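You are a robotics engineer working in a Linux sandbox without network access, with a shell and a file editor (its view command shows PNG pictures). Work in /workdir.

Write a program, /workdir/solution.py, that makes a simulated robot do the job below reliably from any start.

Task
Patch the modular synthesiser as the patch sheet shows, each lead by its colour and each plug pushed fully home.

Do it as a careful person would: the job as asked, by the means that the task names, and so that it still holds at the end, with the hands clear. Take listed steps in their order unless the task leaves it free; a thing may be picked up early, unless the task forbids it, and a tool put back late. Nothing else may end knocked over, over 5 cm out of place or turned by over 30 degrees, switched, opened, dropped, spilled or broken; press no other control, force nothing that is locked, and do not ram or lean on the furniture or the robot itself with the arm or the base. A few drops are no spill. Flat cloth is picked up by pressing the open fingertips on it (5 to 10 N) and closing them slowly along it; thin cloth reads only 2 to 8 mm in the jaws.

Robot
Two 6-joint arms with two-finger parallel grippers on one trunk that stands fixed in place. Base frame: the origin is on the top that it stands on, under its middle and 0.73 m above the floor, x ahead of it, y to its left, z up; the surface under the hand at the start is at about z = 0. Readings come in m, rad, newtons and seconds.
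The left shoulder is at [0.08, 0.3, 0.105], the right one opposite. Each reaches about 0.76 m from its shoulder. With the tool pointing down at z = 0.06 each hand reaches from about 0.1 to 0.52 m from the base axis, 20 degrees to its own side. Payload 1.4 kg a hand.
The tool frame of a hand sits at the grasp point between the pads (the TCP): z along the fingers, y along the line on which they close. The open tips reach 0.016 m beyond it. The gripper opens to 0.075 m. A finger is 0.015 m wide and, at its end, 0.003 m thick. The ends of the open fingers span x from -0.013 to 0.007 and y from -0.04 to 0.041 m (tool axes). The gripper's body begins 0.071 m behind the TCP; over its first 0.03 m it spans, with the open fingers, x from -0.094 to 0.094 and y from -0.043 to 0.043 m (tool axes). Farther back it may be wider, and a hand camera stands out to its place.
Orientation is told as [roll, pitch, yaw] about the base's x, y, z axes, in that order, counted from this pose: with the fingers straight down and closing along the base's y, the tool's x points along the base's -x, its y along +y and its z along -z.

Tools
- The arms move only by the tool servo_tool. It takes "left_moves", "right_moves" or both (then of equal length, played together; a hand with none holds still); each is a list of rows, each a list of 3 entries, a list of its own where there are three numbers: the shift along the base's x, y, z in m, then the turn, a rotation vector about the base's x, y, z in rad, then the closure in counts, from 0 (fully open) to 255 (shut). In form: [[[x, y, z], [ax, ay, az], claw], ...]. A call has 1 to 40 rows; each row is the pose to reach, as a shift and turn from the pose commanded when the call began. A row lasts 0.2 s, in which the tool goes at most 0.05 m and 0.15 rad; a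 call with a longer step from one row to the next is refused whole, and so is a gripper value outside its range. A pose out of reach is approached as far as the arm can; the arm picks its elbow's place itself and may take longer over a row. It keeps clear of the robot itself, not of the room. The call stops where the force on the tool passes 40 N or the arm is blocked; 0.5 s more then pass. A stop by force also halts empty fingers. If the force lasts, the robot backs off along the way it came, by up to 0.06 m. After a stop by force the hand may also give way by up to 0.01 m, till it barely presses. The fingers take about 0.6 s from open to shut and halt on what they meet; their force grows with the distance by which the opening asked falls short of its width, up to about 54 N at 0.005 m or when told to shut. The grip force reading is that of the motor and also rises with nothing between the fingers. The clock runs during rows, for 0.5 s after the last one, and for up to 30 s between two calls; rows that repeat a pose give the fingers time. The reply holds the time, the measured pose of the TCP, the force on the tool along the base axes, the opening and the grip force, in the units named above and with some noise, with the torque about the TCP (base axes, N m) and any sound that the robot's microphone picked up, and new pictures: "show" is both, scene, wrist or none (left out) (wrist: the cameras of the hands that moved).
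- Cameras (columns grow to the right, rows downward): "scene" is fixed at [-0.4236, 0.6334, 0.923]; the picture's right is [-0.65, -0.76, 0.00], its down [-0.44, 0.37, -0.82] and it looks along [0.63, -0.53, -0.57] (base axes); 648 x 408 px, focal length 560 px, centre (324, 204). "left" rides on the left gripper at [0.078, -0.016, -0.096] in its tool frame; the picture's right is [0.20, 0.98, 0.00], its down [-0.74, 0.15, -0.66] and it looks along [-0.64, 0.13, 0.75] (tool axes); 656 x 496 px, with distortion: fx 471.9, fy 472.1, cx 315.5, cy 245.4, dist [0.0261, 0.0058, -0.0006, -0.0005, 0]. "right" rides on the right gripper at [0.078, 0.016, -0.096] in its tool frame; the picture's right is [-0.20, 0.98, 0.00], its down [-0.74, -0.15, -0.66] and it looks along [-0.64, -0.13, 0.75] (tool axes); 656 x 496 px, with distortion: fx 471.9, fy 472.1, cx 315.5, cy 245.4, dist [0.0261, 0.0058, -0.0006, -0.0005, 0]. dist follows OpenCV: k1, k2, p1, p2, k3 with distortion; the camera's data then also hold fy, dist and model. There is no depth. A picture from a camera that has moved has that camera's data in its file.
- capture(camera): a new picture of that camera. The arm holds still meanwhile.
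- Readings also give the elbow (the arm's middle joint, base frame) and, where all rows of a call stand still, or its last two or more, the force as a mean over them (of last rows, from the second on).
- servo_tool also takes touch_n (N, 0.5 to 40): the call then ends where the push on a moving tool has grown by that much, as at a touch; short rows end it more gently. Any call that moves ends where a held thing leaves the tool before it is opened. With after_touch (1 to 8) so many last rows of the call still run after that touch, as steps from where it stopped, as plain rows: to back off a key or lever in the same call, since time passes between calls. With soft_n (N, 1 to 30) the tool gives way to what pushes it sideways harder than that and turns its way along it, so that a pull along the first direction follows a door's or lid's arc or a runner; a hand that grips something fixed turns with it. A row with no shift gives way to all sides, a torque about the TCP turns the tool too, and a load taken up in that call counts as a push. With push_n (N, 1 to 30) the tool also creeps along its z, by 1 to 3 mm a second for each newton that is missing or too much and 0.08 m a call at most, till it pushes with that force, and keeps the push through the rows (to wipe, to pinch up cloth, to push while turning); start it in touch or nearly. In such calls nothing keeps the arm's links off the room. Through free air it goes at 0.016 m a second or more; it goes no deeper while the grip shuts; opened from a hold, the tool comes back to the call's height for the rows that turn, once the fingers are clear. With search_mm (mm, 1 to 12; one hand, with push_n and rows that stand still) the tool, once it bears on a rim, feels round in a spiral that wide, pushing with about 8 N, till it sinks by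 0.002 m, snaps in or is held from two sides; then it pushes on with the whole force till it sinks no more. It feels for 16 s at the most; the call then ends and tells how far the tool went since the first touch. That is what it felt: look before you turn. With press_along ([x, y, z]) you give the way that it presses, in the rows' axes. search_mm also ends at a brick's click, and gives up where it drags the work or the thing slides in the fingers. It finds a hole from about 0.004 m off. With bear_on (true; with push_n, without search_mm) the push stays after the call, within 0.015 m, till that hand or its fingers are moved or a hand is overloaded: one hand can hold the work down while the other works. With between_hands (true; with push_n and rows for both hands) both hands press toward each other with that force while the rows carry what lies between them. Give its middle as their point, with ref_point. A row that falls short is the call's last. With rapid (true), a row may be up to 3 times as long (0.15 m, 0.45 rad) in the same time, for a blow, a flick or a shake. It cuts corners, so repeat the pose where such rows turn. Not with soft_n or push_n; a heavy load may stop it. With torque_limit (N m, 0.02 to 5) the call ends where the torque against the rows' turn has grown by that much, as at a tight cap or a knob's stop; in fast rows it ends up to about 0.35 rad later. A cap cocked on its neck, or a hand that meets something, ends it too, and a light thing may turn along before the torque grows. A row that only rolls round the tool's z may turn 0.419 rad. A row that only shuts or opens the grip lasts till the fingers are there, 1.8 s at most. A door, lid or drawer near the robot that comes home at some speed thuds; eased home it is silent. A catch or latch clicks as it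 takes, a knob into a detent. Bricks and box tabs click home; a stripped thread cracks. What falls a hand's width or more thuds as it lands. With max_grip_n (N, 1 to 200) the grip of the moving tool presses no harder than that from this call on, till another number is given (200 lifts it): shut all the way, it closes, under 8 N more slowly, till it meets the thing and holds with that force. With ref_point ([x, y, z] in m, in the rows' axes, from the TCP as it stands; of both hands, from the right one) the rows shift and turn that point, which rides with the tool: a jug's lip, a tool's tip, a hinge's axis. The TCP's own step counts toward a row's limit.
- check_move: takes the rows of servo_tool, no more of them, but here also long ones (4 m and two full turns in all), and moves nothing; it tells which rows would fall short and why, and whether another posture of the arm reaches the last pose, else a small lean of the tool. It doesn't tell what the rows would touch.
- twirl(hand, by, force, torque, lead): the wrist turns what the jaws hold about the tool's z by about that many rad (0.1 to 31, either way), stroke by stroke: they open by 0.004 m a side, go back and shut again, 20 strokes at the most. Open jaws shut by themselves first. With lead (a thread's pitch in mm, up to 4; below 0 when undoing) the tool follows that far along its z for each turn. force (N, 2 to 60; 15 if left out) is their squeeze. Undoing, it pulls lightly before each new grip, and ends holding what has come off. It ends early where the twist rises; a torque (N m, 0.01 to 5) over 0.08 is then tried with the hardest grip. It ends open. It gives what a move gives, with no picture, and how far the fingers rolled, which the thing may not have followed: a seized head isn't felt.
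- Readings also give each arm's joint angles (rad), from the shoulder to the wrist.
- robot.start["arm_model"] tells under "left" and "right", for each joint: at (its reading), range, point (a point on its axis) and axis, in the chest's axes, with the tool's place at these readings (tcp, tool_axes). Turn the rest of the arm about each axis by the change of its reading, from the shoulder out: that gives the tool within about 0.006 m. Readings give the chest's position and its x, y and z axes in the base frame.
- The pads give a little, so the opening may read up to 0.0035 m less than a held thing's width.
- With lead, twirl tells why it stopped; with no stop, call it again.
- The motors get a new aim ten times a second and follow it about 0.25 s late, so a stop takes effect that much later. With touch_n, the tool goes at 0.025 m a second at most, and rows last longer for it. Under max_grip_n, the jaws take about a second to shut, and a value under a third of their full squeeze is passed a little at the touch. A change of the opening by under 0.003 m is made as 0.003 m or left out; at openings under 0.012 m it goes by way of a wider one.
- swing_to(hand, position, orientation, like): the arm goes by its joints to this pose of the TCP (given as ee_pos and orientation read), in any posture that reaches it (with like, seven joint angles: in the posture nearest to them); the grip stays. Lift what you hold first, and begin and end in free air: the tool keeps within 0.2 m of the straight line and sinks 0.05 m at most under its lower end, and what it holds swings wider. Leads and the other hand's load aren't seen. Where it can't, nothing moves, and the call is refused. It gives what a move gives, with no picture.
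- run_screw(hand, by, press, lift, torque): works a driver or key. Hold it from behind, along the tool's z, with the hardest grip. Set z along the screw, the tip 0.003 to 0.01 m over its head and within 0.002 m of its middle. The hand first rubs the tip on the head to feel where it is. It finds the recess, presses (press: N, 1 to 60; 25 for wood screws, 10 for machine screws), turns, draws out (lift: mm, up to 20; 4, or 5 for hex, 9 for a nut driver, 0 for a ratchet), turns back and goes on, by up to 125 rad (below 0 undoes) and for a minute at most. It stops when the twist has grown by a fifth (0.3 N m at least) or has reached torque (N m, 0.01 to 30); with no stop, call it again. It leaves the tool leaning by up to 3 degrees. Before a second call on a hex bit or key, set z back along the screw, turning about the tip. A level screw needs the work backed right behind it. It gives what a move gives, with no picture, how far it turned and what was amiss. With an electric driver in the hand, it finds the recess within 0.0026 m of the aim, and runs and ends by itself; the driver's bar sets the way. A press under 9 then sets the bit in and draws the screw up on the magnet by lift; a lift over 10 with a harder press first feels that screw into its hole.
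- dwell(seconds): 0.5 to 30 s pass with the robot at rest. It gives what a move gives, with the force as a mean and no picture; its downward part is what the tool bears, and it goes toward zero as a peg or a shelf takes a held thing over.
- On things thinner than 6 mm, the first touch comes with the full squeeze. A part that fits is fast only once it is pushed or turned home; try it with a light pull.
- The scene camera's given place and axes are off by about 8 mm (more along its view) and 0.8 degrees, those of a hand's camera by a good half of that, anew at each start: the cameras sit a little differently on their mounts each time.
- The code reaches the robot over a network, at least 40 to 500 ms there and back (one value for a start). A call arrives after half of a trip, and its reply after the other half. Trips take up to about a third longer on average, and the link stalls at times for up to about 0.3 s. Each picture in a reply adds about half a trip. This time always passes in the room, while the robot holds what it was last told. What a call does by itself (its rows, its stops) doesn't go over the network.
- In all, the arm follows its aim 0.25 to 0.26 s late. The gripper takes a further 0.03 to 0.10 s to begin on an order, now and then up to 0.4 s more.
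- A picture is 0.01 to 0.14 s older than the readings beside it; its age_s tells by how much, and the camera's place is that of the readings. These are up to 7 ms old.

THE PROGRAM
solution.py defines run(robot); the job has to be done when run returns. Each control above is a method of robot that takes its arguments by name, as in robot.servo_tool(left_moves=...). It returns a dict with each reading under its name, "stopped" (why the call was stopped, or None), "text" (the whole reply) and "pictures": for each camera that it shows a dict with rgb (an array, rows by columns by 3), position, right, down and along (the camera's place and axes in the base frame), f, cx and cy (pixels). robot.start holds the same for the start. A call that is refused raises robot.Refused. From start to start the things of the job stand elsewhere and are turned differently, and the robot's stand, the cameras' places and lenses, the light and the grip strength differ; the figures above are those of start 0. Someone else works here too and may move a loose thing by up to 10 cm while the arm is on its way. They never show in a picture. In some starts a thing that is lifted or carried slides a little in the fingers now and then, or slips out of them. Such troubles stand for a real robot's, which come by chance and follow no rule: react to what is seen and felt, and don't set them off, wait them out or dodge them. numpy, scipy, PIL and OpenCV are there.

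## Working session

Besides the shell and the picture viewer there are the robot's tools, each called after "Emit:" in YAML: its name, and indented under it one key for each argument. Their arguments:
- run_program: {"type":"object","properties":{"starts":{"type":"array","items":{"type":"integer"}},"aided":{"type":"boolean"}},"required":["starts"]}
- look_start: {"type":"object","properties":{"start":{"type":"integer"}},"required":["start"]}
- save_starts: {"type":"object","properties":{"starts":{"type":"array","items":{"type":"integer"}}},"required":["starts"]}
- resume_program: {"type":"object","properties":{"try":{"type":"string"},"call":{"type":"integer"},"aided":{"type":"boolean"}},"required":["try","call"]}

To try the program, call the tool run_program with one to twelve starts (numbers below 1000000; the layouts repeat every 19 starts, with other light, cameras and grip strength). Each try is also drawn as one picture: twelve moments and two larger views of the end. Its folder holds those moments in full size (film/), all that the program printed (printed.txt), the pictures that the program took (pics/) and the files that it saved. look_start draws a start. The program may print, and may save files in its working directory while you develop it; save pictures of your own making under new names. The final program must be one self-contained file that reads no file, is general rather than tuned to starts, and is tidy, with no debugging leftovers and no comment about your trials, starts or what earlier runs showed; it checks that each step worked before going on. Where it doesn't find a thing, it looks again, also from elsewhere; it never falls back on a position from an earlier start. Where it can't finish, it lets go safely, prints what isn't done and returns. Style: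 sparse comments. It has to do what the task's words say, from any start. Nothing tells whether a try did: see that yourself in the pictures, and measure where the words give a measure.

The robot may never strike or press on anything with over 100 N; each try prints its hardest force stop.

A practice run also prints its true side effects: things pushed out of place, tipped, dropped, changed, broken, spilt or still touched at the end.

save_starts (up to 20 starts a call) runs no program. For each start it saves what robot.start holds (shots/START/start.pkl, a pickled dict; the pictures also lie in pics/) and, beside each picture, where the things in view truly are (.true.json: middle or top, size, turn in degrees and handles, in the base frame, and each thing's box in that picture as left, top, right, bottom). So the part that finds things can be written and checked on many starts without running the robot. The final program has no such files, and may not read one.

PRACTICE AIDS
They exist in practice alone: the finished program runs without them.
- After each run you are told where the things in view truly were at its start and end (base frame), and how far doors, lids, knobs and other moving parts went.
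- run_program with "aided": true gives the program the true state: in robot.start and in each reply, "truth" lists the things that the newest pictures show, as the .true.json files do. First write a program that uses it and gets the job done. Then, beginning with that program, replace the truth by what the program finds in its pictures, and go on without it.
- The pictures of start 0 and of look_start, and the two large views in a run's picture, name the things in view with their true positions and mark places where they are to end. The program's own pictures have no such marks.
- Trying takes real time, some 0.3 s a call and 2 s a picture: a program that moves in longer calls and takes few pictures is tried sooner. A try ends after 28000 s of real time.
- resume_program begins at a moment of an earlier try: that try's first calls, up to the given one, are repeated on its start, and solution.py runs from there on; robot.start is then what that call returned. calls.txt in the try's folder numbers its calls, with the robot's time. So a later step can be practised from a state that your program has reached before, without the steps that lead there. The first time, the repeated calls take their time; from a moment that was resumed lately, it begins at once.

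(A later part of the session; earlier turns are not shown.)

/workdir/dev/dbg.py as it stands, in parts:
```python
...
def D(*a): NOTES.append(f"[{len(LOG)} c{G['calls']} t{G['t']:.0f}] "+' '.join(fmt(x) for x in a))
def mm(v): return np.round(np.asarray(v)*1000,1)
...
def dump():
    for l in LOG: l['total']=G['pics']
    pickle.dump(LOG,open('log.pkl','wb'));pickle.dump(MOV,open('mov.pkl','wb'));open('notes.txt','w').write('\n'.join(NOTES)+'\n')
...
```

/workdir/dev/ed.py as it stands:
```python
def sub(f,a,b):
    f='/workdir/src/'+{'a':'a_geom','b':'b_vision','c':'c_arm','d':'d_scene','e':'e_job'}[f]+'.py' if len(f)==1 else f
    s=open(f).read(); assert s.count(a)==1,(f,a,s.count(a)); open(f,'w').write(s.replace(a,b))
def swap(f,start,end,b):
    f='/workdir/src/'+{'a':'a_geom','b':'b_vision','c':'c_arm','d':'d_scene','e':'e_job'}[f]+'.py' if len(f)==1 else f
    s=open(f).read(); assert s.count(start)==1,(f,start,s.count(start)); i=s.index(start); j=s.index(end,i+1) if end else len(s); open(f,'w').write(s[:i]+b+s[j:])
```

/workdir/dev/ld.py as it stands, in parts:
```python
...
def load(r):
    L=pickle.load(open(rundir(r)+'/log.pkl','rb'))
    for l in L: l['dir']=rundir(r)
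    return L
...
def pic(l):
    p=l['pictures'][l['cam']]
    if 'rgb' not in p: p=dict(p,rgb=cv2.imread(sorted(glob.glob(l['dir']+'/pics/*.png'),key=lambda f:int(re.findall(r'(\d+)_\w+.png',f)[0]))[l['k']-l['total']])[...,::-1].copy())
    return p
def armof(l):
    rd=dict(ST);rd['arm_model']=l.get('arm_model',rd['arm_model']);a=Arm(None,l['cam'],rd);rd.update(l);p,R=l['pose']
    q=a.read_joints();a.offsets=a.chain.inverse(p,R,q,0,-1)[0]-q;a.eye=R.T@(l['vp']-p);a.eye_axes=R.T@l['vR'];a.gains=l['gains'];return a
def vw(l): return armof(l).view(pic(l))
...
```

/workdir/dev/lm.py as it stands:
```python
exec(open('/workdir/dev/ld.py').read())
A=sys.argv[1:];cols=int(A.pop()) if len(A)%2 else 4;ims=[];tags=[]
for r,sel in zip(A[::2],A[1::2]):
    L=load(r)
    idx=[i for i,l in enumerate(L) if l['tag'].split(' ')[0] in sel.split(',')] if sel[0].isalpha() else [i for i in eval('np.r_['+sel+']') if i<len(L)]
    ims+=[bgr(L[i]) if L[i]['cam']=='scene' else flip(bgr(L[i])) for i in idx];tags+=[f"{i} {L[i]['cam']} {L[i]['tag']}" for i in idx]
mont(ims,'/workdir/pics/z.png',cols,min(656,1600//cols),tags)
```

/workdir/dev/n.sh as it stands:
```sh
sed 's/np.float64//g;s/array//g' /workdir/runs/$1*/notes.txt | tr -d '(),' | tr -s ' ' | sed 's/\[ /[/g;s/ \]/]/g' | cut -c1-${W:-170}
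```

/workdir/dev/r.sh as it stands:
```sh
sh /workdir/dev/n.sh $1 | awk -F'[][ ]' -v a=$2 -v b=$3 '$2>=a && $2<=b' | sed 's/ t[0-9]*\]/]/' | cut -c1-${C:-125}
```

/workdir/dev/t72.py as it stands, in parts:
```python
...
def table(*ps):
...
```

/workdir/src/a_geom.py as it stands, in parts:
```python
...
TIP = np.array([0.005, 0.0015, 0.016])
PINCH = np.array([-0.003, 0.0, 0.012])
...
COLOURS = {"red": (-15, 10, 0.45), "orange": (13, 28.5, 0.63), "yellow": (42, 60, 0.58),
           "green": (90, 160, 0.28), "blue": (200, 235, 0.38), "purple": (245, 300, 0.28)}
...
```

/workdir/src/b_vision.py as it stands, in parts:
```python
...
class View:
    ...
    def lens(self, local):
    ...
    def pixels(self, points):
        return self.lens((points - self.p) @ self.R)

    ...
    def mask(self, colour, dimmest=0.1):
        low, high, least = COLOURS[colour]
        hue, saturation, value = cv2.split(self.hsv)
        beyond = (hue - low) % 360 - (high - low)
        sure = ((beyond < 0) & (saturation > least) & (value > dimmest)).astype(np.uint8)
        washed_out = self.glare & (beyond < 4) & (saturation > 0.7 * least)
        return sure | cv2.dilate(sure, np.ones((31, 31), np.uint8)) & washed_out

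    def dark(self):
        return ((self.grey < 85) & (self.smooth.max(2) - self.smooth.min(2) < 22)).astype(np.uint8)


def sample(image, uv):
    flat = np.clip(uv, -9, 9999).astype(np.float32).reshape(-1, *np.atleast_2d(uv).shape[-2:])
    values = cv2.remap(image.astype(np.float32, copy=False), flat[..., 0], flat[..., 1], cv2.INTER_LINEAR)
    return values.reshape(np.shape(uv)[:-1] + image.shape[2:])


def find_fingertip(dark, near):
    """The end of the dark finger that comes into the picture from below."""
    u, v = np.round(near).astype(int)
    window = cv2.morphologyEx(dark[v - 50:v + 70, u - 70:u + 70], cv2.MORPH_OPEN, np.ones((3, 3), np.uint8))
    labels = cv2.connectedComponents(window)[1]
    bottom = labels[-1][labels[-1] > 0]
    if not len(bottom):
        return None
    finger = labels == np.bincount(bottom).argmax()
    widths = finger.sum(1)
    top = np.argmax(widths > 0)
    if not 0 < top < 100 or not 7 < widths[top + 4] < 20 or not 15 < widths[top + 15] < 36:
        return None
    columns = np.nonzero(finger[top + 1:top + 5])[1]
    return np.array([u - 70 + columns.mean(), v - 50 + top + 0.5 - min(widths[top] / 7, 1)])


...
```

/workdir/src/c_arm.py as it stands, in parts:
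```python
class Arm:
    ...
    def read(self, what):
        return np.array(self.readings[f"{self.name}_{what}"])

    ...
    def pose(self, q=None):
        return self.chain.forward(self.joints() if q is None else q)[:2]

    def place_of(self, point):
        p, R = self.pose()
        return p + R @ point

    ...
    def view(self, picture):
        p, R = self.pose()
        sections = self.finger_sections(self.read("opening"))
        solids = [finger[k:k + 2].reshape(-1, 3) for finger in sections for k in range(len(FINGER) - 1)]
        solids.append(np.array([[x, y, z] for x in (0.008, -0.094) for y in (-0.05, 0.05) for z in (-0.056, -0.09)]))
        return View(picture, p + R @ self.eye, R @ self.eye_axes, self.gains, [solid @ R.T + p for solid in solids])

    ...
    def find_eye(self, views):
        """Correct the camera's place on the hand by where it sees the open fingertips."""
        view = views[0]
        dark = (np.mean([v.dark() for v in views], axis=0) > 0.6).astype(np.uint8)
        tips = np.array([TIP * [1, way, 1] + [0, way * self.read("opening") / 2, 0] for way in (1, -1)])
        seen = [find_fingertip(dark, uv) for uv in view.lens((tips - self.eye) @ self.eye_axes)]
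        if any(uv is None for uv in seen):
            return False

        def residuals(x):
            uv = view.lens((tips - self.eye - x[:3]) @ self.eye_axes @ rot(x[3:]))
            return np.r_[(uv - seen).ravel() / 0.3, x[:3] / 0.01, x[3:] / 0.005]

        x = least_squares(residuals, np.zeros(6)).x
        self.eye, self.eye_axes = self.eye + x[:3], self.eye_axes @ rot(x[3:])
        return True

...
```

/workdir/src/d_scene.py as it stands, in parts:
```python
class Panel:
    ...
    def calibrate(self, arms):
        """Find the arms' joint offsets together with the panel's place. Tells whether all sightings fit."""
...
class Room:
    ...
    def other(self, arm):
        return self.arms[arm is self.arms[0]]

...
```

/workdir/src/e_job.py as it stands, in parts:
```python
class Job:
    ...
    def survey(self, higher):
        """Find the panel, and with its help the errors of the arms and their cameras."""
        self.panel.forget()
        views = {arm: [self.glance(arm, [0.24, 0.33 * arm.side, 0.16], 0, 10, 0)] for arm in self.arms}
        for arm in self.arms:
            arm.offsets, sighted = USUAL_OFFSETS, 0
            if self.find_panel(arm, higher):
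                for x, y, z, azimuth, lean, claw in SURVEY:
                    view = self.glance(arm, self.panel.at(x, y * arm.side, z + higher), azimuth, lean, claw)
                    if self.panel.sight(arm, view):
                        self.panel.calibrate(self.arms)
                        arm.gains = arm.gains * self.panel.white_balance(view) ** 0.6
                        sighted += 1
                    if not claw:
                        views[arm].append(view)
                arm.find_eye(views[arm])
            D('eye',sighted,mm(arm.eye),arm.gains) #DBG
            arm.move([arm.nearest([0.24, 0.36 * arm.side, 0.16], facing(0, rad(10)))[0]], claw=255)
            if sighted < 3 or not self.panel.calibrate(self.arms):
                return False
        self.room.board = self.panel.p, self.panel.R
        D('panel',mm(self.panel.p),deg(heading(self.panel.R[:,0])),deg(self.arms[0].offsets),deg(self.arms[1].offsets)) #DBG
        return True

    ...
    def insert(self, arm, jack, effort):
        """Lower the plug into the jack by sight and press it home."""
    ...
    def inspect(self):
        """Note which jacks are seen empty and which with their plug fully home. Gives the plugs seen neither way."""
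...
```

View /workdir/pics/z.png

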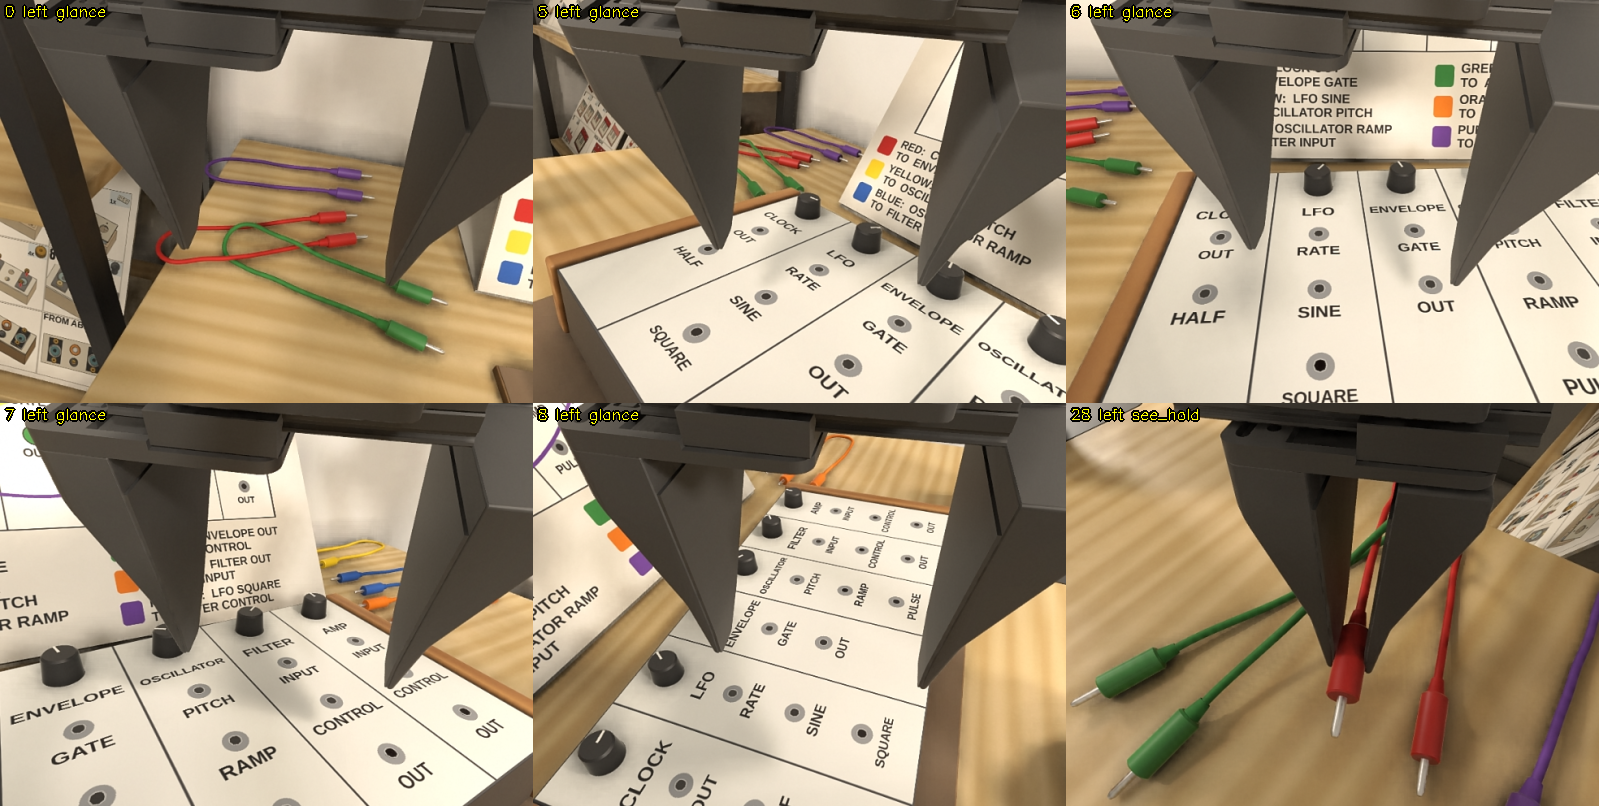

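```bash
cd /workdir && cat > dev/t75.py <<'E'
exec(open('/workdir/dev/ld.py').read())
import os
S=[]
for d in sorted(glob.glob('/workdir/runs/0[234]*')):
    if not os.path.exists(d+'/log.pkl'): continue
    try: L=load(d.split('/')[-1])
    except Exception: continue
    for cam in('left','right'):
        ls=[l for l in L[:22] if l['cam']==cam and l['tag']=='glance' and l[cam+'_opening']>0.07][:5]
        if len(ls)==5:
            for l in ls: l['pictures']={cam:pic(l)}
            S.append((d.split('/')[-1],cam,ls))
seen={}
for s in S: seen[s[0].split('start')[1],s[1]]=s
S=list(seen.values());print(len(S));pickle.dump(S,open('/tmp/eyes.pkl','wb'))
E
python3 dev/t75.py; cat > dev/t76.py <<'E'
exec(open('/workdir/dev/ld.py').read())
S=pickle.load(open('/tmp/eyes.pkl','rb'));out=[];ims=[]
for name,cam,ls in S:
    a=armof(ls[0]);views=[vw(l) for l in ls];view=views[0]
    dark=(np.mean([v.dark() for v in views],axis=0)>0.6).astype(np.uint8)
    tips=np.array([TIP*[1,way,1]+[0,way*a.read("opening")/2,0] for way in (1,-1)]);nom=view.lens((tips-a.eye)@a.eye_axes)
    seen=[find_fingertip(dark,uv) for uv in nom]
    mx=np.max([v.grey for v in views],0)
    lv=[]
    for u,v in nom.round().astype(int):
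        w=mx[v-50:v+70,u-70:u+70];lv+=[np.percentile(w,3),np.percentile(w,70)]
    out.append((lv[0],name,cam,np.round(lv),[None if s is None else (s-n).round(1) for s,n in zip(seen,nom)]))
    if name.endswith('t100') or any(s is None for s in seen): ims+=[np.dstack([mx.clip(0,255).astype(np.uint8)]*3),np.dstack([dark*255]*3)]
out.sort(key=lambda o:o[0])
for o in out[:4]+out[-10:]+[o for o in out if any(s is None for s in o[4])]: print(*o[1:])
cv2.imwrite('/workdir/pics/z.png',np.vstack([np.hstack(ims[k:k+2])[60:330] for k in range(0,len(ims),2)]))
E
python3 dev/t76.py
```

```text
128
037_start81 right [ 44. 169.  51. 174.] [array([16.4,  2.8]), array([12. ,  3.6])]
041_start105 right [ 44. 141.  40. 136.] [array([-20.3,   3.7]), array([-11.4,   1.8])]
029_start29 right [ 45. 155.  46. 144.] [array([10. , -9.2]), array([ 5.9, -6.2])]
028_start25 right [ 45. 157.  45. 142.] [array([ 15.4, -20.5]), array([ -0.7, -15.5])]
035_start55 right [ 71. 218.  67. 201.] [array([4.3, 0.1]), array([-18.1,   3.8])]
040_start73 left [ 72. 214.  73. 229.] [array([4.1, 6.4]), array([4. , 6.1])]
034_start26 right [ 73. 219.  68. 226.] [array([-5. ,  8.8]), array([8.7, 6.4])]
041_start98 left [ 73. 229.  84. 247.] [array([  4.3, -22.6]), array([-12.5, -28.4])]
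035_start60 right [ 74. 211.  69. 213.] [array([12.1,  3.2]), array([10.7,  3.6])]
037_start57 left [ 75. 232.  77. 249.] [array([-9.4, -9.6]), array([ -7.9, -10.5])]
041_start100 left [ 75. 225.  83. 241.] [array([-25.5, -13.9]), None]
034_start59 left [ 75. 218.  80. 236.] [array([ 0.1, -1.8]), None]
036_start63 left [ 76. 220.  83. 243.] [array([ 8. , 12.8]), array([11.3, 14.5])]
024_start2 left [ 80. 223.  80. 231.] [array([2.7, 3.4]), array([-13.8,   0.3])]
041_start100 left [ 75. 225.  83. 241.] [array([-25.5, -13.9]), None]
034_start59 left [ 75. 218.  80. 236.] [array([ 0.1, -1.8]), None]
```

View /workdir/pics/z.png

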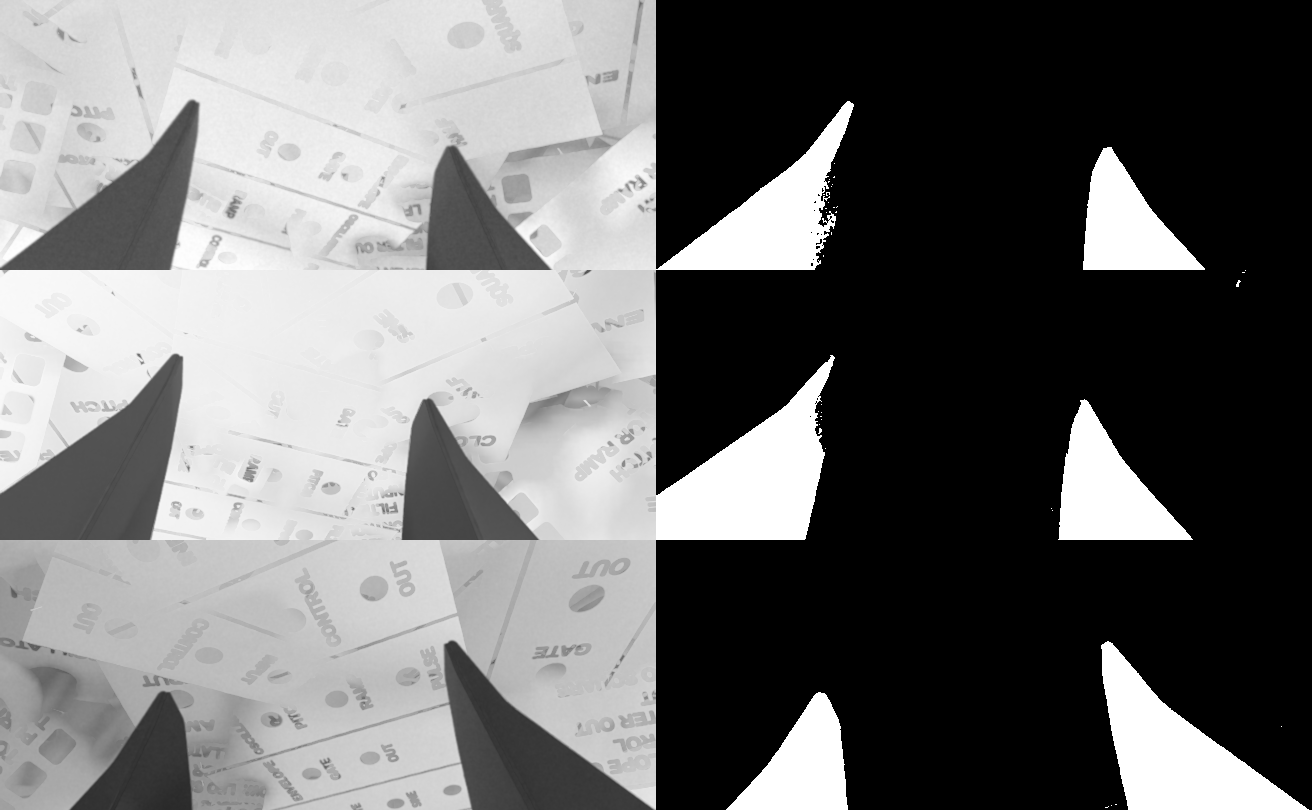

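```bash
cd /workdir && grep -n "dark" src/*.py | cut -c1-140; python3 - <<'E'
import sys;sys.path.insert(0,'dev')
from ed import *
swap('b','''
    def dark(self):''','''

def sample(''','')
swap('b','def find_fingertip(','    labels = cv2.connectedComponents(window)','''def find_fingertip(grey, near):
    """The end of the dark finger that comes into the picture from below."""
    u, v = np.round(near).astype(int) - 75
    window = grey[v:v + 150, u:u + 150]
    dark, light = np.percentile(window, [1, 75])
    window = cv2.morphologyEx(np.uint8(window < 0.75 * dark + 0.25 * light), cv2.MORPH_OPEN, np.ones((3, 3), np.uint8))
''')
sub('b','0 < top < 100','0 < top < 130')
sub('b','u - 70 + columns.mean(), v - 50 + top','u + columns.mean(), v + top')
sub('c','''        dark = (np.mean([v.dark() for v in views], axis=0) > 0.6).astype(np.uint8)
''','''        brightest = np.max([other.grey for other in views], axis=0)
''')
sub('c','find_fingertip(dark, uv)','find_fingertip(brightest, uv)')
E
cat > dev/t76.py <<'E'
exec(open('/workdir/dev/ld.py').read())
def old(dark, near):
    u, v = np.round(near).astype(int)
    window = cv2.morphologyEx(dark[v - 50:v + 70, u - 70:u + 70], cv2.MORPH_OPEN, np.ones((3, 3), np.uint8))
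    labels = cv2.connectedComponents(window)[1]
    bottom = labels[-1][labels[-1] > 0]
    finger = labels == np.bincount(bottom).argmax()
    widths = finger.sum(1);top = np.argmax(widths > 0)
    columns = np.nonzero(finger[top + 1:top + 5])[1]
    return np.array([u - 70 + columns.mean(), v - 50 + top + 0.5 - min(widths[top] / 7, 1)])
import inspect
exec(inspect.getsource(find_fingertip).replace("    if not 0 < top","    W.append((top,widths[top+4],widths[top+15]))\n    if not 0 < top"))
S=pickle.load(open('/tmp/eyes.pkl','rb'));out=[];W=[]
for name,cam,ls in S:
    a=armof(ls[0]);views=[vw(l) for l in ls];view=views[0]
    dark=(np.mean([(v.grey<85)&(v.smooth.max(2)-v.smooth.min(2)<22) for v in views],axis=0)>0.6).astype(np.uint8)
    tips=np.array([TIP*[1,way,1]+[0,way*a.read("opening")/2,0] for way in (1,-1)]);nom=view.lens((tips-a.eye)@a.eye_axes)
    mx=np.max([v.grey for v in views],0)
    for uv in nom:
        s=find_fingertip(mx,uv)
        if s is None: print('none',name,cam,W[-1]);continue
        u,v=s.astype(int);out.append([*(s-old(dark,uv)),mx[v+15:v+25,u-5:u+5].min()])
        if abs(np.array(out[-1][:2])).max()>1: print(name,cam,np.round(out[-1],1))
out=np.array(out);print(out.mean(0),out.std(0),np.corrcoef(out.T)[1,2]);W=np.array(W);print(W.min(0),W.max(0))
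E
python3 dev/t76.py
```

```text
src/b_vision.py:70:    def dark(self):
src/b_vision.py:80:def find_fingertip(dark, near):
src/b_vision.py:81:    """The end of the dark finger that comes into the picture from below."""
src/b_vision.py:83:    window = cv2.morphologyEx(dark[v - 50:v + 70, u - 70:u + 70], cv2.MORPH_OPEN, np.ones((3, 3), np.uint8))
src/b_vision.py:98:    """Grey rings round a dark hole on a light ground: column, row and width in pixels."""
src/c_arm.py:199:        dark = (np.mean([v.dark() for v in views], axis=0) > 0.6).astype(np.uint8)
src/c_arm.py:201:        seen = [find_fingertip(dark, uv) for uv in view.lens((tips - self.eye) @ self.eye_axes)]
024_start2 left [ 0.2 -1.1 73. ]
036_start63 left [ 0.2 -1.1 74.2]
037_start57 left [-0.1 -1.1 74.9]
041_start100 left [-1.1 -0.7 74.2]
041_start100 left [ 0.4 -1.4 76.7]
041_start103 right [-1.1  0.4 45.8]
[ 0.021  -0.101  57.1263] [0.2112 0.3887 7.4322] -0.6656512844082921
[45 11 19] [100  16  28]
```

```bash
cd /workdir && python3 - <<'E'
import sys;sys.path.insert(0,'dev')
from ed import *
sub('e','''                arm.find_eye(views[arm])
            D('eye',sighted,mm(arm.eye),arm.gains) #DBG
''','')
sub('e','''            if sighted < 3 or not self.panel.calibrate(self.arms):
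                return False
''','''            if sighted < 3 or not arm.find_eye(views[arm]) or not self.panel.calibrate(self.arms):
                return False
            D('eye',sighted,mm(arm.eye),arm.gains) #DBG
''')
E
C=190 sh dev/r.sh 041_start100 154 168; C=190 sh dev/r.sh 041_start100 218 221;  python3 dev/lm.py 041_start100 161,162,163,164,165,166 3
```

```text
[154 c501] find green [252.7 -324. 0.] True [] [[303. -354.1 5.8]]
[155 c503] find green [303. -354.1 5.8] True [[277.9 -369.7 81.2] -110.0 0.0] [[328.2 -388.6 5.8]]
[156 c505] hover x cost 0.4 60 [0.5 -0. -0.87] skew 0 None
[157 c507] refind [-0.4 0.8 -3.9]
[157 c507] FAIL real 2157 cpu 268.2
[157 c507] CHECKPOINT 507 green
[158 c509] find green [277.9 -369.7 81.2] True [[451.8 -423.2 5.8] -75.9 0.0] [[452.8 -426.8 5.8]
[159 c511] hover x cost 0.7 68 [0.37 0. -0.93] skew -0 [216.1 -359.2 -10.3] [-0.9 33.2 35.8] 12.8 -13.1
[160 c513] hover x cost 3.536 68 [0.15 0.17 -0.97] skew 31.1 None
[161 c515] refind [2.1 -1.9 -4.4]
[161 c515] FAIL real 2289 cpu 288.9
[161 c515] CHECKPOINT 515 green
[162 c517] find green [450.9 -390. 41.7] True [[547.3 -445.4 5.9] -78.2 0.0] [[491.3 -470.3 5.8]
[163 c519] hover x cost 4.284 60 [0.45 -0.42 -0.78] skew -0 [267. -358.4 -42.6] [-38.1 60.7 3.4] 5.9 0.0
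[164 c521] hover x cost 9.5 -60 [-0.5 0. -0.87] skew 0 [248.5 -394.8 1.2] [-16.4 -37.3 43.8] -79.5 0.0
[165 c523] hover x cost 0.7878 68 [0.37 -0.09 -0.92] skew 0 [259.8 -368.8 31.1] [9.8 26.6 29.9] 7.7 0.0
[166 c525] refind [23.1 -25.8 -3.5]
[166 c525] FAIL real 2397 cpu 309.1
[166 c525] CHECKPOINT 525 green
[167 c527] unplug 14 True
[167 c530] gripped p=[254.5 -199.6 90.3] z=[0.45 -0.21 -0.87] F=[-2.5 0. 14.5] open=0.0066 gf=52.0
[167 c530] missed [-13.2 3. -16.8]
[168 c534] refind [1.5 -1.2 -3.4]
[168 c534] FAIL real 2433 cpu 310.6
[168 c534] CHECKPOINT 534 green
[218 c695] find purple [259.4 144.5 5.8] True [[246.4 150.6 5.8] -166.5 0.0] [[394. 177.2 5.8]]
[219 c697] hover x cost 2.814 68 [0.35 -0.34 -0.87] skew -0 [32.9 220.3 -46.2] [0.6 -1.7 0.] -165.1 0.0
[219 c700] low None [2.8 5.5 16.4]
[219 c701] staged [250. 142. 23.1] [1.3 1.1 4.7] 0.0156
[219 c702] deeper [0.7 1. 0.9]
[219 c705] gripped p=[261.5 150.7 20.2] z=[-0.25 -0.44 -0.86] F=[-1.3 1.5 3.4] open=0.0 gf=39.8
[220 c709] refind [1.6 -14.7 -4.6]
[220 c709] FAIL real 3057 cpu 414.3
[220 c709] CHECKPOINT 709 purple
[221 c711] find purple [247. 148.9 5.8] True [[391.8 177.8 5.8] -34.0 0.0 [237.6 154.3 5.8] -169.7 0.0] []
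```

View /workdir/pics/z.png

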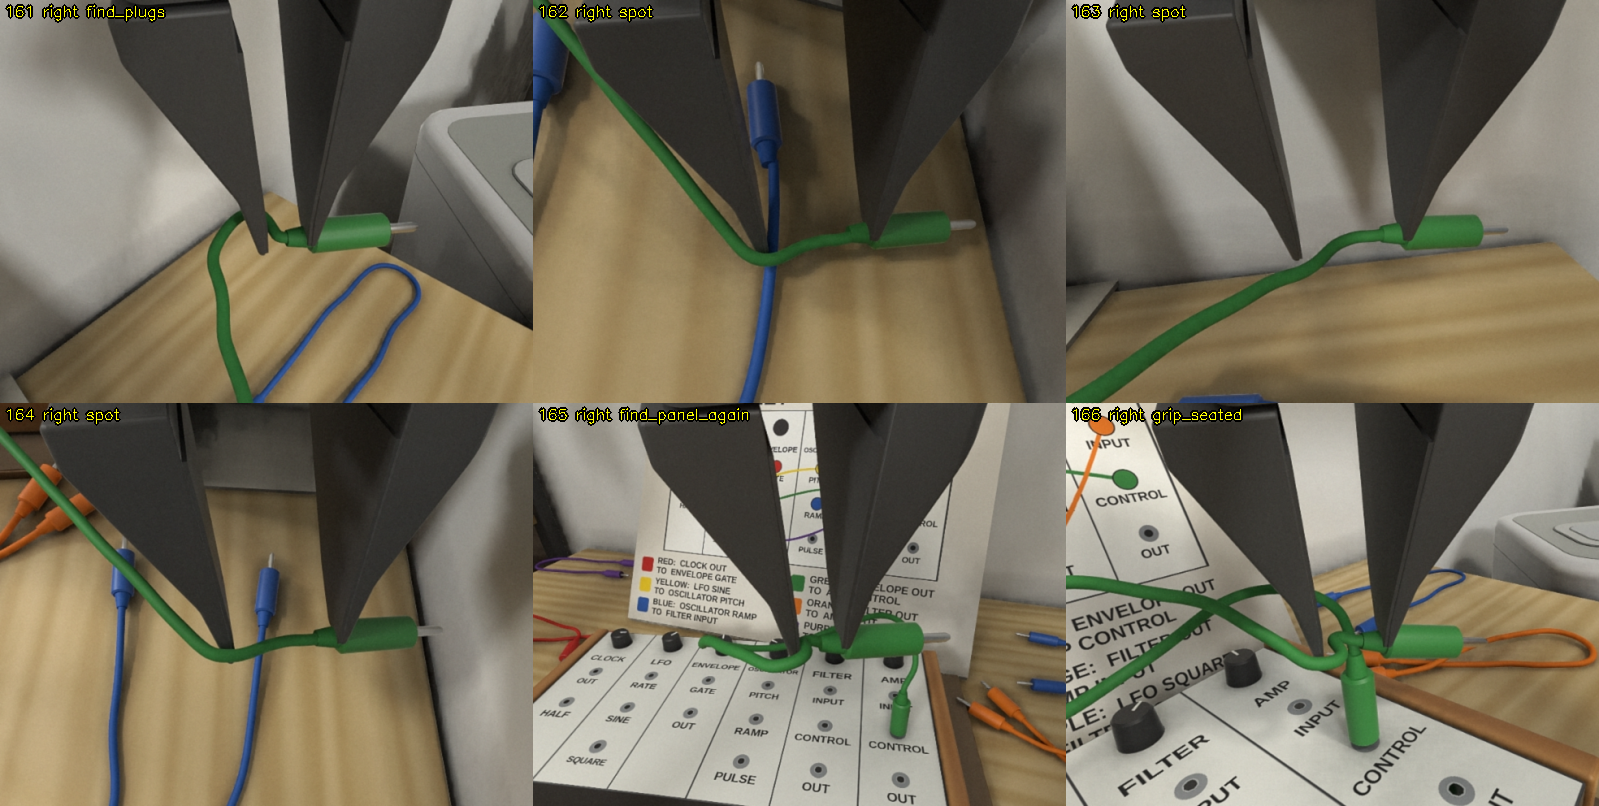

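```bash
cd /workdir && cat > dev/t77.py <<'E'
exec(open('/workdir/dev/ld.py').read())
import os
from multiprocessing import Pool
def one(d):
    try: L=load(d.split('/')[-1])
    except Exception: return []
    out=[]
    for i,l in enumerate(L):
        if l['tag'] in('find_panel_again','inspect') and l[l['cam']+'_gripper_force']<3:
            a=armof(l);v=a.view(pic(l));u0,v0=v.pixels(a.place_of(PINCH)).astype(int)
            t=[(cv2.distanceTransform(v.mask(c,0.05),cv2.DIST_L2,5)[v0-90:v0+90,u0-90:u0+90].max(),c) for c in COLOURS]
            out.append((*max(t),d.split('/')[-1],i,round(a.pose()[0][2],2)))
    return out
cv2.setNumThreads(1)
with Pool(6) as P: R=sum(P.map(one,sorted(glob.glob('/workdir/runs/0[34]*'))),[])
R.sort(reverse=True);print(len(R))
for r in R[:14]: print(*r)
E
python3 dev/t77.py; python3 dev/lm.py 041_start100 149,150,151,152,153,167,168,169,170 3; C=170 sh dev/r.sh 041_start100 149 154 | head -16
```

```text
444
21.0 green 041_start100 156 0.2
20.787598 green 041_start100 175 0.2
20.787598 green 041_start100 160 0.2
20.787598 green 041_start100 152 0.2
19.772097 orange 041_start98 233 0.17
18.575197 orange 041_start98 237 0.17
14.796898 orange 037_start64 273 0.18
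14.590698 orange 037_start81 249 0.18
14.393799 orange 037_start81 248 0.18
14.0 orange 041_start104 201 0.18
14.0 orange 037_start81 294 0.18
13.784498 blue 041_start98 235 0.17
13.396898 orange 035_start60 220 0.18
13.181398 yellow 037_start58 215 0.17
[149 c483] low [0.2 -0.1 -0.4] 0.5 0.0 [0.4 1.1 7.5]
[149 c484] gripped p=[312.2 -336.2 17.2] z=[0. -0.39 -0.92] F=[-2.3 1. 8.5] open=0.0125 gf=51.6
[150 c486] hold [3.7 -1.4 16.7] [62.4 -1.4] 37.5 [1. 1. 1. 0. 0.] 0.0125 
[150 c487] said ['heard: thud']
[151 c488] wipe 0.0 [5. 17.4] 26 found [-4.1 1.5 -4.1]
[151 c491] wiped [-1.5 -7.4 -4.4] 5.2 [2.7 0.1 -2.2] 5.7 0.0086
[152 c493] hold [-19.7 1.5 10.] [33.6 1.3] 23.3 [0. 0. 0. 0. 0.] 0.0055 
[152 c495] laid 110 [2.7 -1.8 2.3]
[153 c499] refind [3.2 0.8 -3.8]
[153 c499] FAIL real 2100 cpu 256
[153 c499] CHECKPOINT 499 green
[154 c501] find green [252.7 -324. 0.] True [] [[303. -354.1 5.8]]
```

View /workdir/pics/z.png

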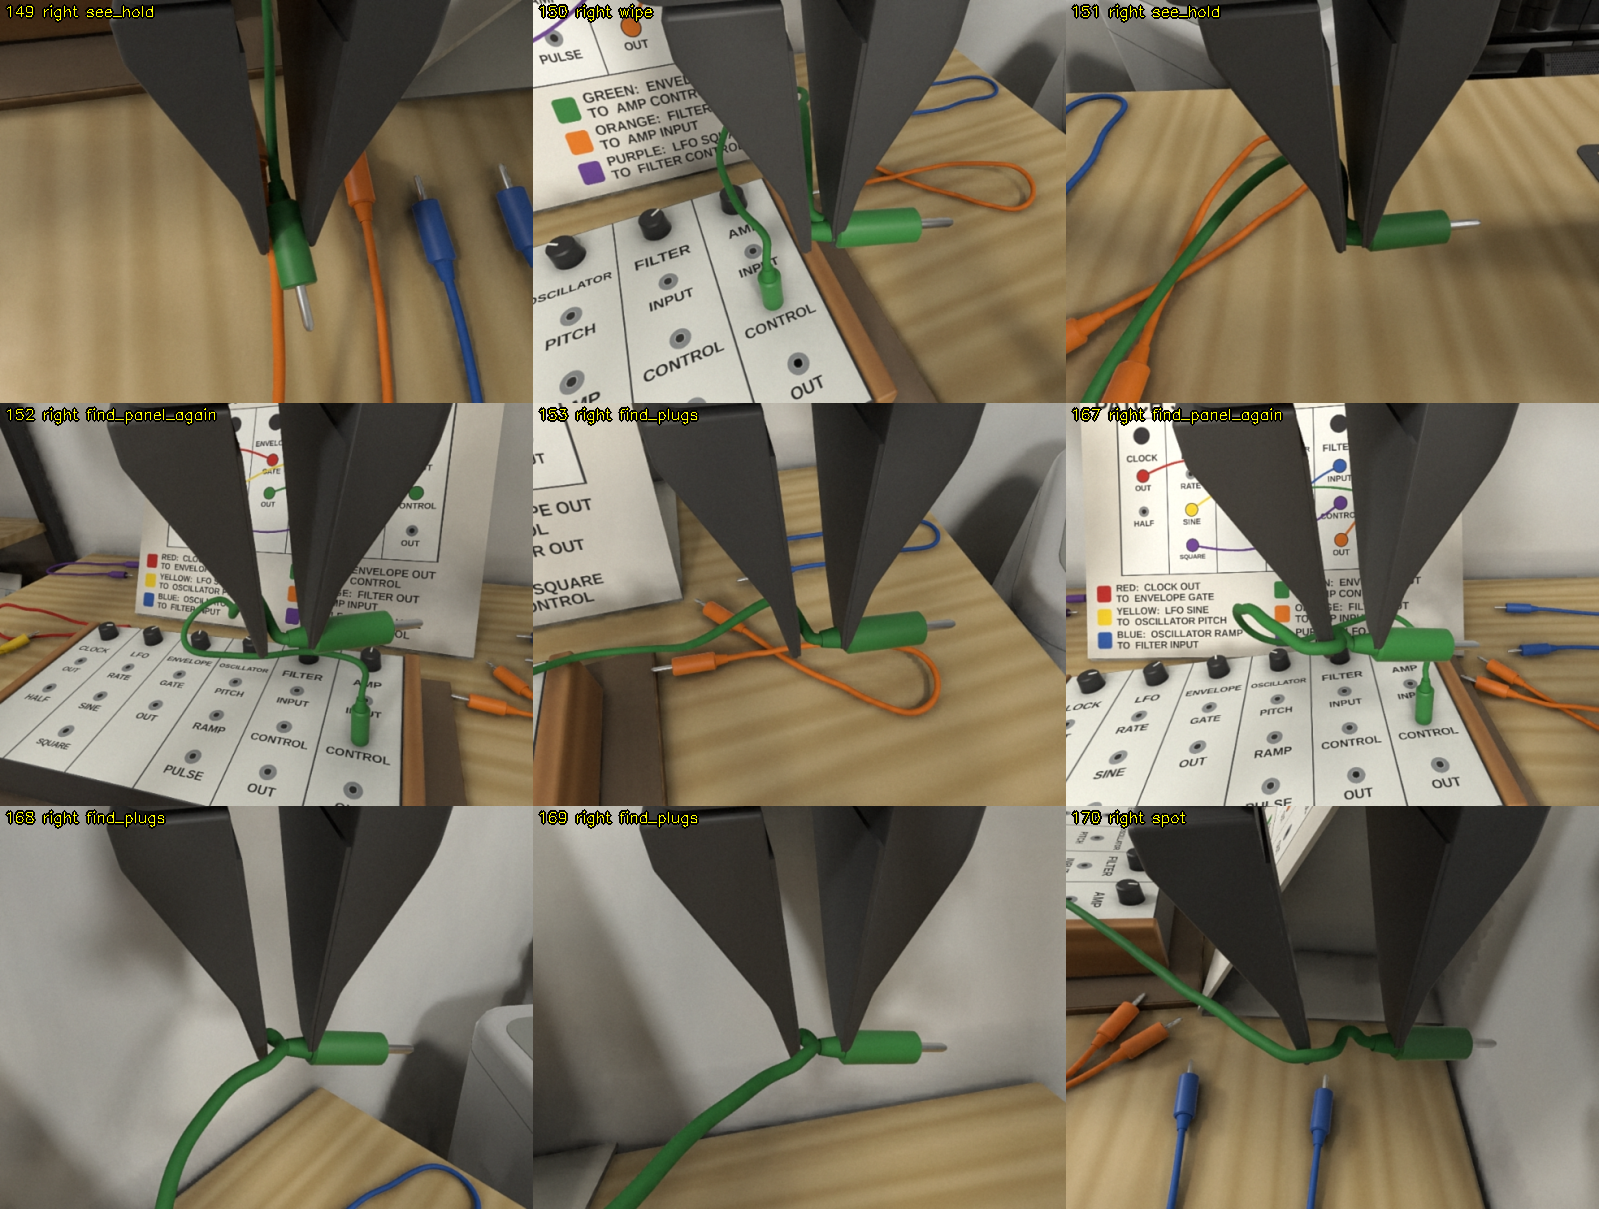

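```bash
cd /workdir && python3 dev/lm.py 041_start98 233,237 041_start100 174,175,176,177 3; F=1 python3 dev/s.py 041_start9 041_start101 041_start102 041_start103 041_start105 041_start113 | grep "FAIL\|==" | cut -c1-170
```

```text
== 041_start95 12 seated; 8 fails
370 blue p114 f H60/0 l l l l l? g22.0 R1 FAIL
394 blue p121 f H60/1 l l g22.0 R1 FAIL
410 blue p126 f <thud> H60/0 H68/1 l g10.3 (8,17,63°) W <left the tool> RS (-12,-0,29° s19) R1 FAIL
434 blue p134 f H76/1 l g10.8 (2,17,74°) W <left the tool> RS (-12,-2,32° s18) R0 FAIL
637 orange p198 f H-90/8 l g10.8 laid R1 FAIL
772 orange p244 f f H32/0 H76/3 H32/0 R1 FAIL
784 orange p250 f H32/0 H76/3 H32/0 R1 FAIL
794 orange p255 f H68/1 H60/0 H76/2 R1 FAIL
== 041_start96 12 seated; 2 fails
295 green p96 f f f H46/2 H84/2 H84/2 l l l l l? g4.3 laid R1 FAIL
492 purple p158 f H-90/8 l g10.4 laid R1 FAIL
== 041_start97 12 seated; 3 fails
95 red p38 f H60/1 l l l l l? g10.4 (8,19,59°) too laid R2 FAIL
322 green p104 f H76/3 l l staged g10.4 (10,22,73°) too laid R3 FAIL
508 purple p165 f f f H76/5 l staged g0.0 R2 FAIL
== 041_start98 12 seated; 8 fails
225 yellow p74 f5 H76/4 R1 FAIL
239 yellow p81 f5 H84-none R1 FAIL
253 yellow p88 f H-90-none R1 FAIL
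307 yellow p100 f H32/0 H-90/9 H-90-none R0 FAIL
317 yellow p105 f8 R0 FAIL
335 yellow p114 f f H105-none R1 FAIL
398 green p133 f H76/2 l staged g10.3 (8,21,66°) too laid R1 FAIL
486 blue p159 f H60/0 l shallow g9.9 (-4,22,69°) W <left the tool> RS (-13,-0,36° s18) R0 FAIL
== 041_start99 12 seated; 9 fails
141 yellow p49 f H60/0 l g10.7 (4,17,58°) W <left the tool> RS (-14,-1,38° s16) R2 FAIL
165 yellow p56 f H60/0 l l l l l? shallow g9.8 (-3,20,80°) <left the tool thud> RS TRAVEL W (-14,-0,37° s15) R0 FAIL
202 yellow p66 f f H84/4 H105-none R0 FAIL
212 yellow p71 f H84-none R1 FAIL
218 yellow p74 f f f H92/8 l staged g10.2 (7,18,106°) W (-6,7,114° s26) R1 FAIL
501 blue p165 f f H60/1 l? staged deeper g0.0 R1 FAIL
588 purple p190 f f H84/2 l g10.7 (7,12,81°) W <left the tool> RS (-14,-1,38° s16) R1 FAIL
656 orange p211 f H76/2 H76-none R1 FAIL
665 orange p215 f H68/1 l g0.0 R0 FAIL
== 041_start101 12 seated; 1 fails
160 yellow p49 f H60/0 H32/0 l deeper g0.0 R1 FAIL
== 041_start102 12 seated; 5 fails
154 red p61 f H68/1 l l l l l? staged g10.5 (12,18,71°) too laid R4 FAIL
311 yellow p109 f H76/2 l g10.7 (2,20,70°) W <left the tool> RS (-18,5,41° s18) R1 FAIL
439 green p144 f H60/0 l l l l l? g10.5 (12,24,69°) too laid R1 FAIL
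467 green p152 f H60/0 l g10.7 (2,17,60°) W <left the tool> RS (-5,9,45° s20) R2 FAIL
818 orange p266 f H76-none R1 FAIL
== 041_start103 12 seated; 1 fails
216 yellow p70 f H84/3 l l staged g10.6 (11,19,84°) too laid R2 FAIL
== 041_start105 12 seated; 3 fails
211 yellow p67 f H84/3 l l l staged g11.1 (16,17,94°) too laid R1 FAIL
235 yellow p74 f H76/2 H76/3 H84/2 R0 FAIL
245 yellow p79 f8 H68/1 H76/2 l l g0.0 R0 FAIL
== 041_start113 12 seated; 15 fails
269 green p83 f H84/2 l g10.6 (3,16,84°) W <left the tool> RS (10,14,14° s20) R1 FAIL
291 green p90 f f R0 FAIL
297 green p93 f H32-none R0 FAIL
303 green p96 f H46/2 H60/2 l l l g13.1 R1 FAIL
489 blue p154 f H84/2 l staged g10.7 (1,14,60°) W <left the tool> RS (-16,2,37° s18) R1 FAIL
512 blue p161 f f H76/1 l shallow g10.3 (0,21,61°) W (-5,26,32°) I8az-31... stir.. stir... @0.8 v-1 v-3. @0.3 v-2 v-10 P31 (0,21,114°) W (-8,19,41°) I8az-11.... stir.. st
655 blue p213 f H60/1 l g10.7 (2,18,60°) W <left the tool> RS (-14,0,32° s18) R1 FAIL
677 blue p220 f f f H76/3 l staged g10.8 (6,12,83°) W <left the tool> RS (-14,6,21° s18) R0 FAIL
705 blue p229 f f H60/1 l staged shallow g10.7 (6,22,62°) too laid R0 FAIL
727 blue p235 f f H76/2 H76/2 l staged g10.7 (5,16,70°) W <left the tool> RS (-15,2,32° s19) R0 FAIL
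922 blue p297 f f H76/2 l l l l l? staged deeper g0.0 R2 FAIL
952 blue p305 f H84/2 l g10.7 (0,16,83°) W <left the tool> RS (-19,4,56° s19) R0 FAIL
974 blue p312 f f H60/1 l g10.6 (3,19,61°) W <left the tool> RS (-14,-1,35° s18) R0 FAIL
998 blue p320 f f f H60/1 l staged g10.6 (2,20,60°) W (-3,25,30°) I8az-30..... stir.. stir. @0.6 v-4 P31 pull (-4,25,30°) I8az-9... stir... stir. @2.2 v-1..... @0.6 v-4 P
1127 blue p367 f f H32/0 l g10.7 (-6,16,44°) W <left the tool> RS (-13,3,23° s18) R0 FAIL
```

View /workdir/pics/z.png

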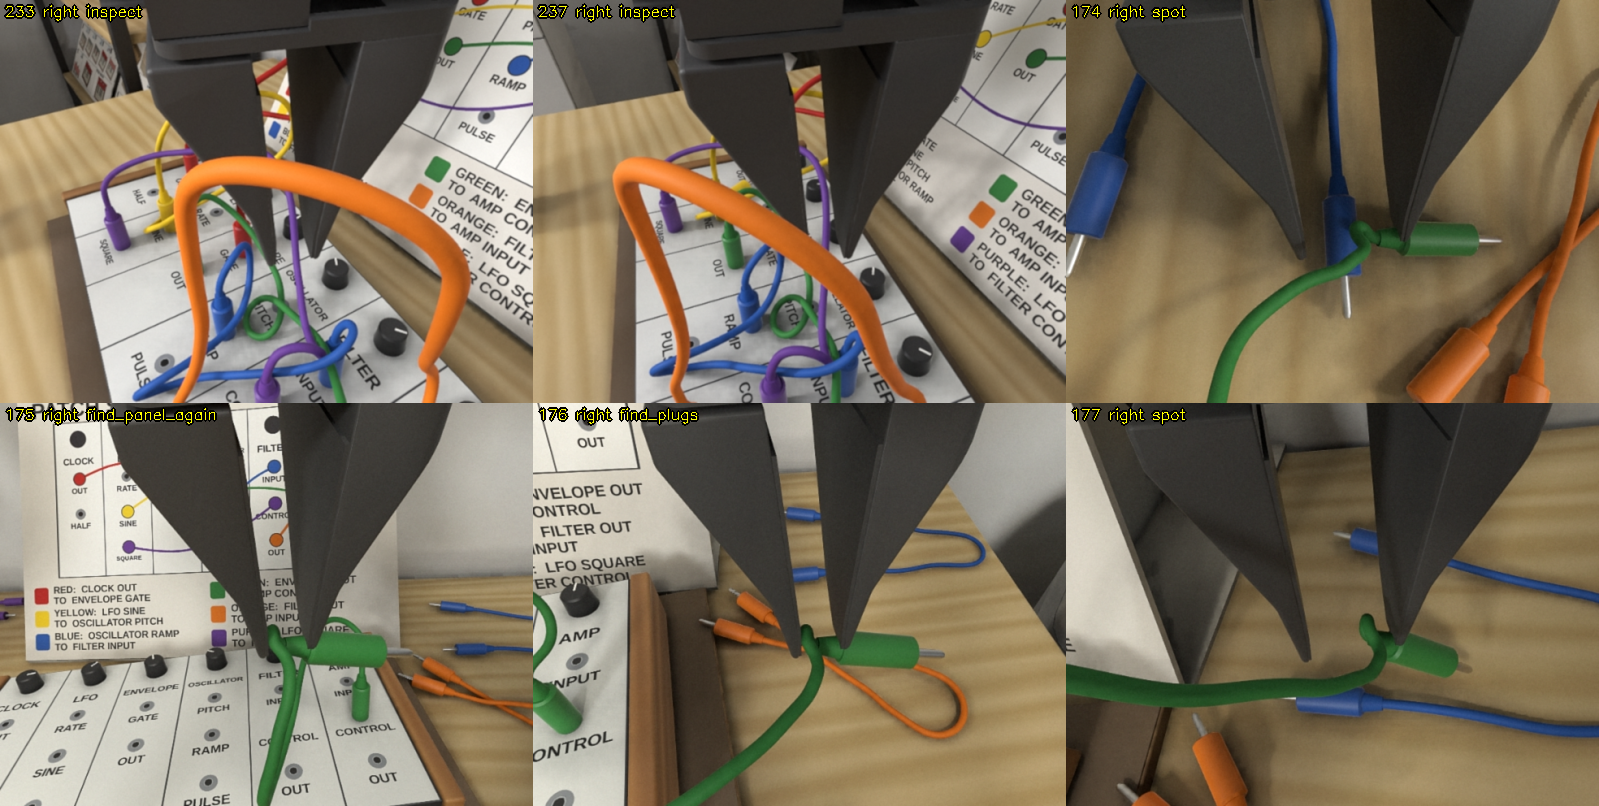

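```bash
cd /workdir && ls runs | tail -3 && sed -n 31,52p src/e_job.py && python3 - <<'E'
import sys;sys.path.insert(0,'dev')
from t72 import *
T=table('040','041');T=T[T[:,1]!=100];print(len(T),T[:,8].sum())
for name,k,edges in (('slant',2,[30,50,56,60,64,68,72,78,84,110]),('along',3,[-9,0,4,6,7,8,9,10,11,12,13,20]),('out',4,[-9,-2,0,1,2,3,4,6,20]),('open',5,[8,10.35,10.55,10.65,10.75,10.85,12]),('obl',6,[0,6,13,21,50]),('first',7,[0,6,12,14,17,19.9,21])):
    print(name,*[f"{a}:{T[m,8].sum():.0f}/{m.sum()}" for a,b in zip(edges,edges[1:]) for m in [(T[:,k]>=a)&(T[:,k]<b)] if m.any()],sep='  ')
print(*[f"{s:.0f}(L{s%19:.0f}):{T[m,8].sum():.0f}/{m.sum()}" for s in np.unique(T[:,1]) for m in [T[:,1]==s]])
T=table('03');print(*[f"{s:.0f}(L{s%19:.0f}):{T[m,8].sum():.0f}/{m.sum()}" for s in np.unique(T[:,1]) for m in [T[:,1]==s] if m.sum()>8])
E
```

```text
041_start97
041_start98
041_start99
    def survey(self, higher):
        """Find the panel, and with its help the errors of the arms and their cameras."""
        self.panel.forget()
        views = {arm: [self.glance(arm, [0.24, 0.33 * arm.side, 0.16], 0, 10, 0)] for arm in self.arms}
        for arm in self.arms:
            arm.offsets, sighted = USUAL_OFFSETS, 0
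            if self.find_panel(arm, higher):
                for x, y, z, azimuth, lean, claw in SURVEY:
                    view = self.glance(arm, self.panel.at(x, y * arm.side, z + higher), azimuth, lean, claw)
                    if self.panel.sight(arm, view):
                        self.panel.calibrate(self.arms)
                        arm.gains = arm.gains * self.panel.white_balance(view) ** 0.6
                        sighted += 1
                    if not claw:
                        views[arm].append(view)
            arm.move([arm.nearest([0.24, 0.36 * arm.side, 0.16], facing(0, rad(10)))[0]], claw=255)
            if sighted < 3 or not arm.find_eye(views[arm]) or not self.panel.calibrate(self.arms):
                return False
            D('eye',sighted,mm(arm.eye),arm.gains) #DBG
        self.room.board = self.panel.p, self.panel.R
        D('panel',mm(self.panel.p),deg(heading(self.panel.R[:,0])),deg(self.arms[0].offsets),deg(self.arms[1].offsets)) #DBG
        return True
261 26.0
slant  30:1/5  50:1/7  56:1/31  60:6/53  64:1/65  68:3/35  72:4/28  78:5/21  84:4/15
along  -9:0/3  0:4/13  4:2/32  6:7/37  7:2/44  8:5/51  9:1/31  10:1/21  11:1/21  12:0/5  13:3/3
out  -9:0/11  -2:6/27  0:2/28  1:4/61  2:3/38  3:4/28  4:2/38  6:5/30
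open  8:4/19  10.35:6/57  10.55:4/84  10.65:10/68  10.75:2/25  10.85:0/8
obl  0:20/193  6:5/41  13:1/27
first  0:1/5  6:1/10  12:11/65  14:4/34  17:2/38  19.9:7/109
66(L9):1/13 69(L12):0/12 70(L13):0/12 71(L14):0/12 73(L16):1/13 74(L17):0/13 75(L18):6/21 91(L15):0/12 95(L0):2/14 96(L1):0/12 97(L2):0/12 98(L3):1/13 99(L4):5/16 101(L6):0/12 102(L7):2/15 103(L8):0/12 104(L9):0/12 105(L10):0/12 113(L18):8/23
4(L4):0/12 7(L7):2/12 12(L12):3/10 16(L16):4/16 18(L18):0/12 26(L7):1/13 27(L8):2/13 34(L15):2/9 40(L2):1/10 43(L5):2/14 46(L8):0/12 49(L11):1/17 55(L17):0/13 57(L0):1/13 58(L1):2/17 59(L2):0/13 60(L3):0/14 61(L4):3/15 63(L6):0/13 64(L7):5/17 65(L8):0/12 67(L10):0/12 68(L11):2/23 72(L15):0/13 78(L2):10/22 81(L5):4/16 87(L11):2/15
```

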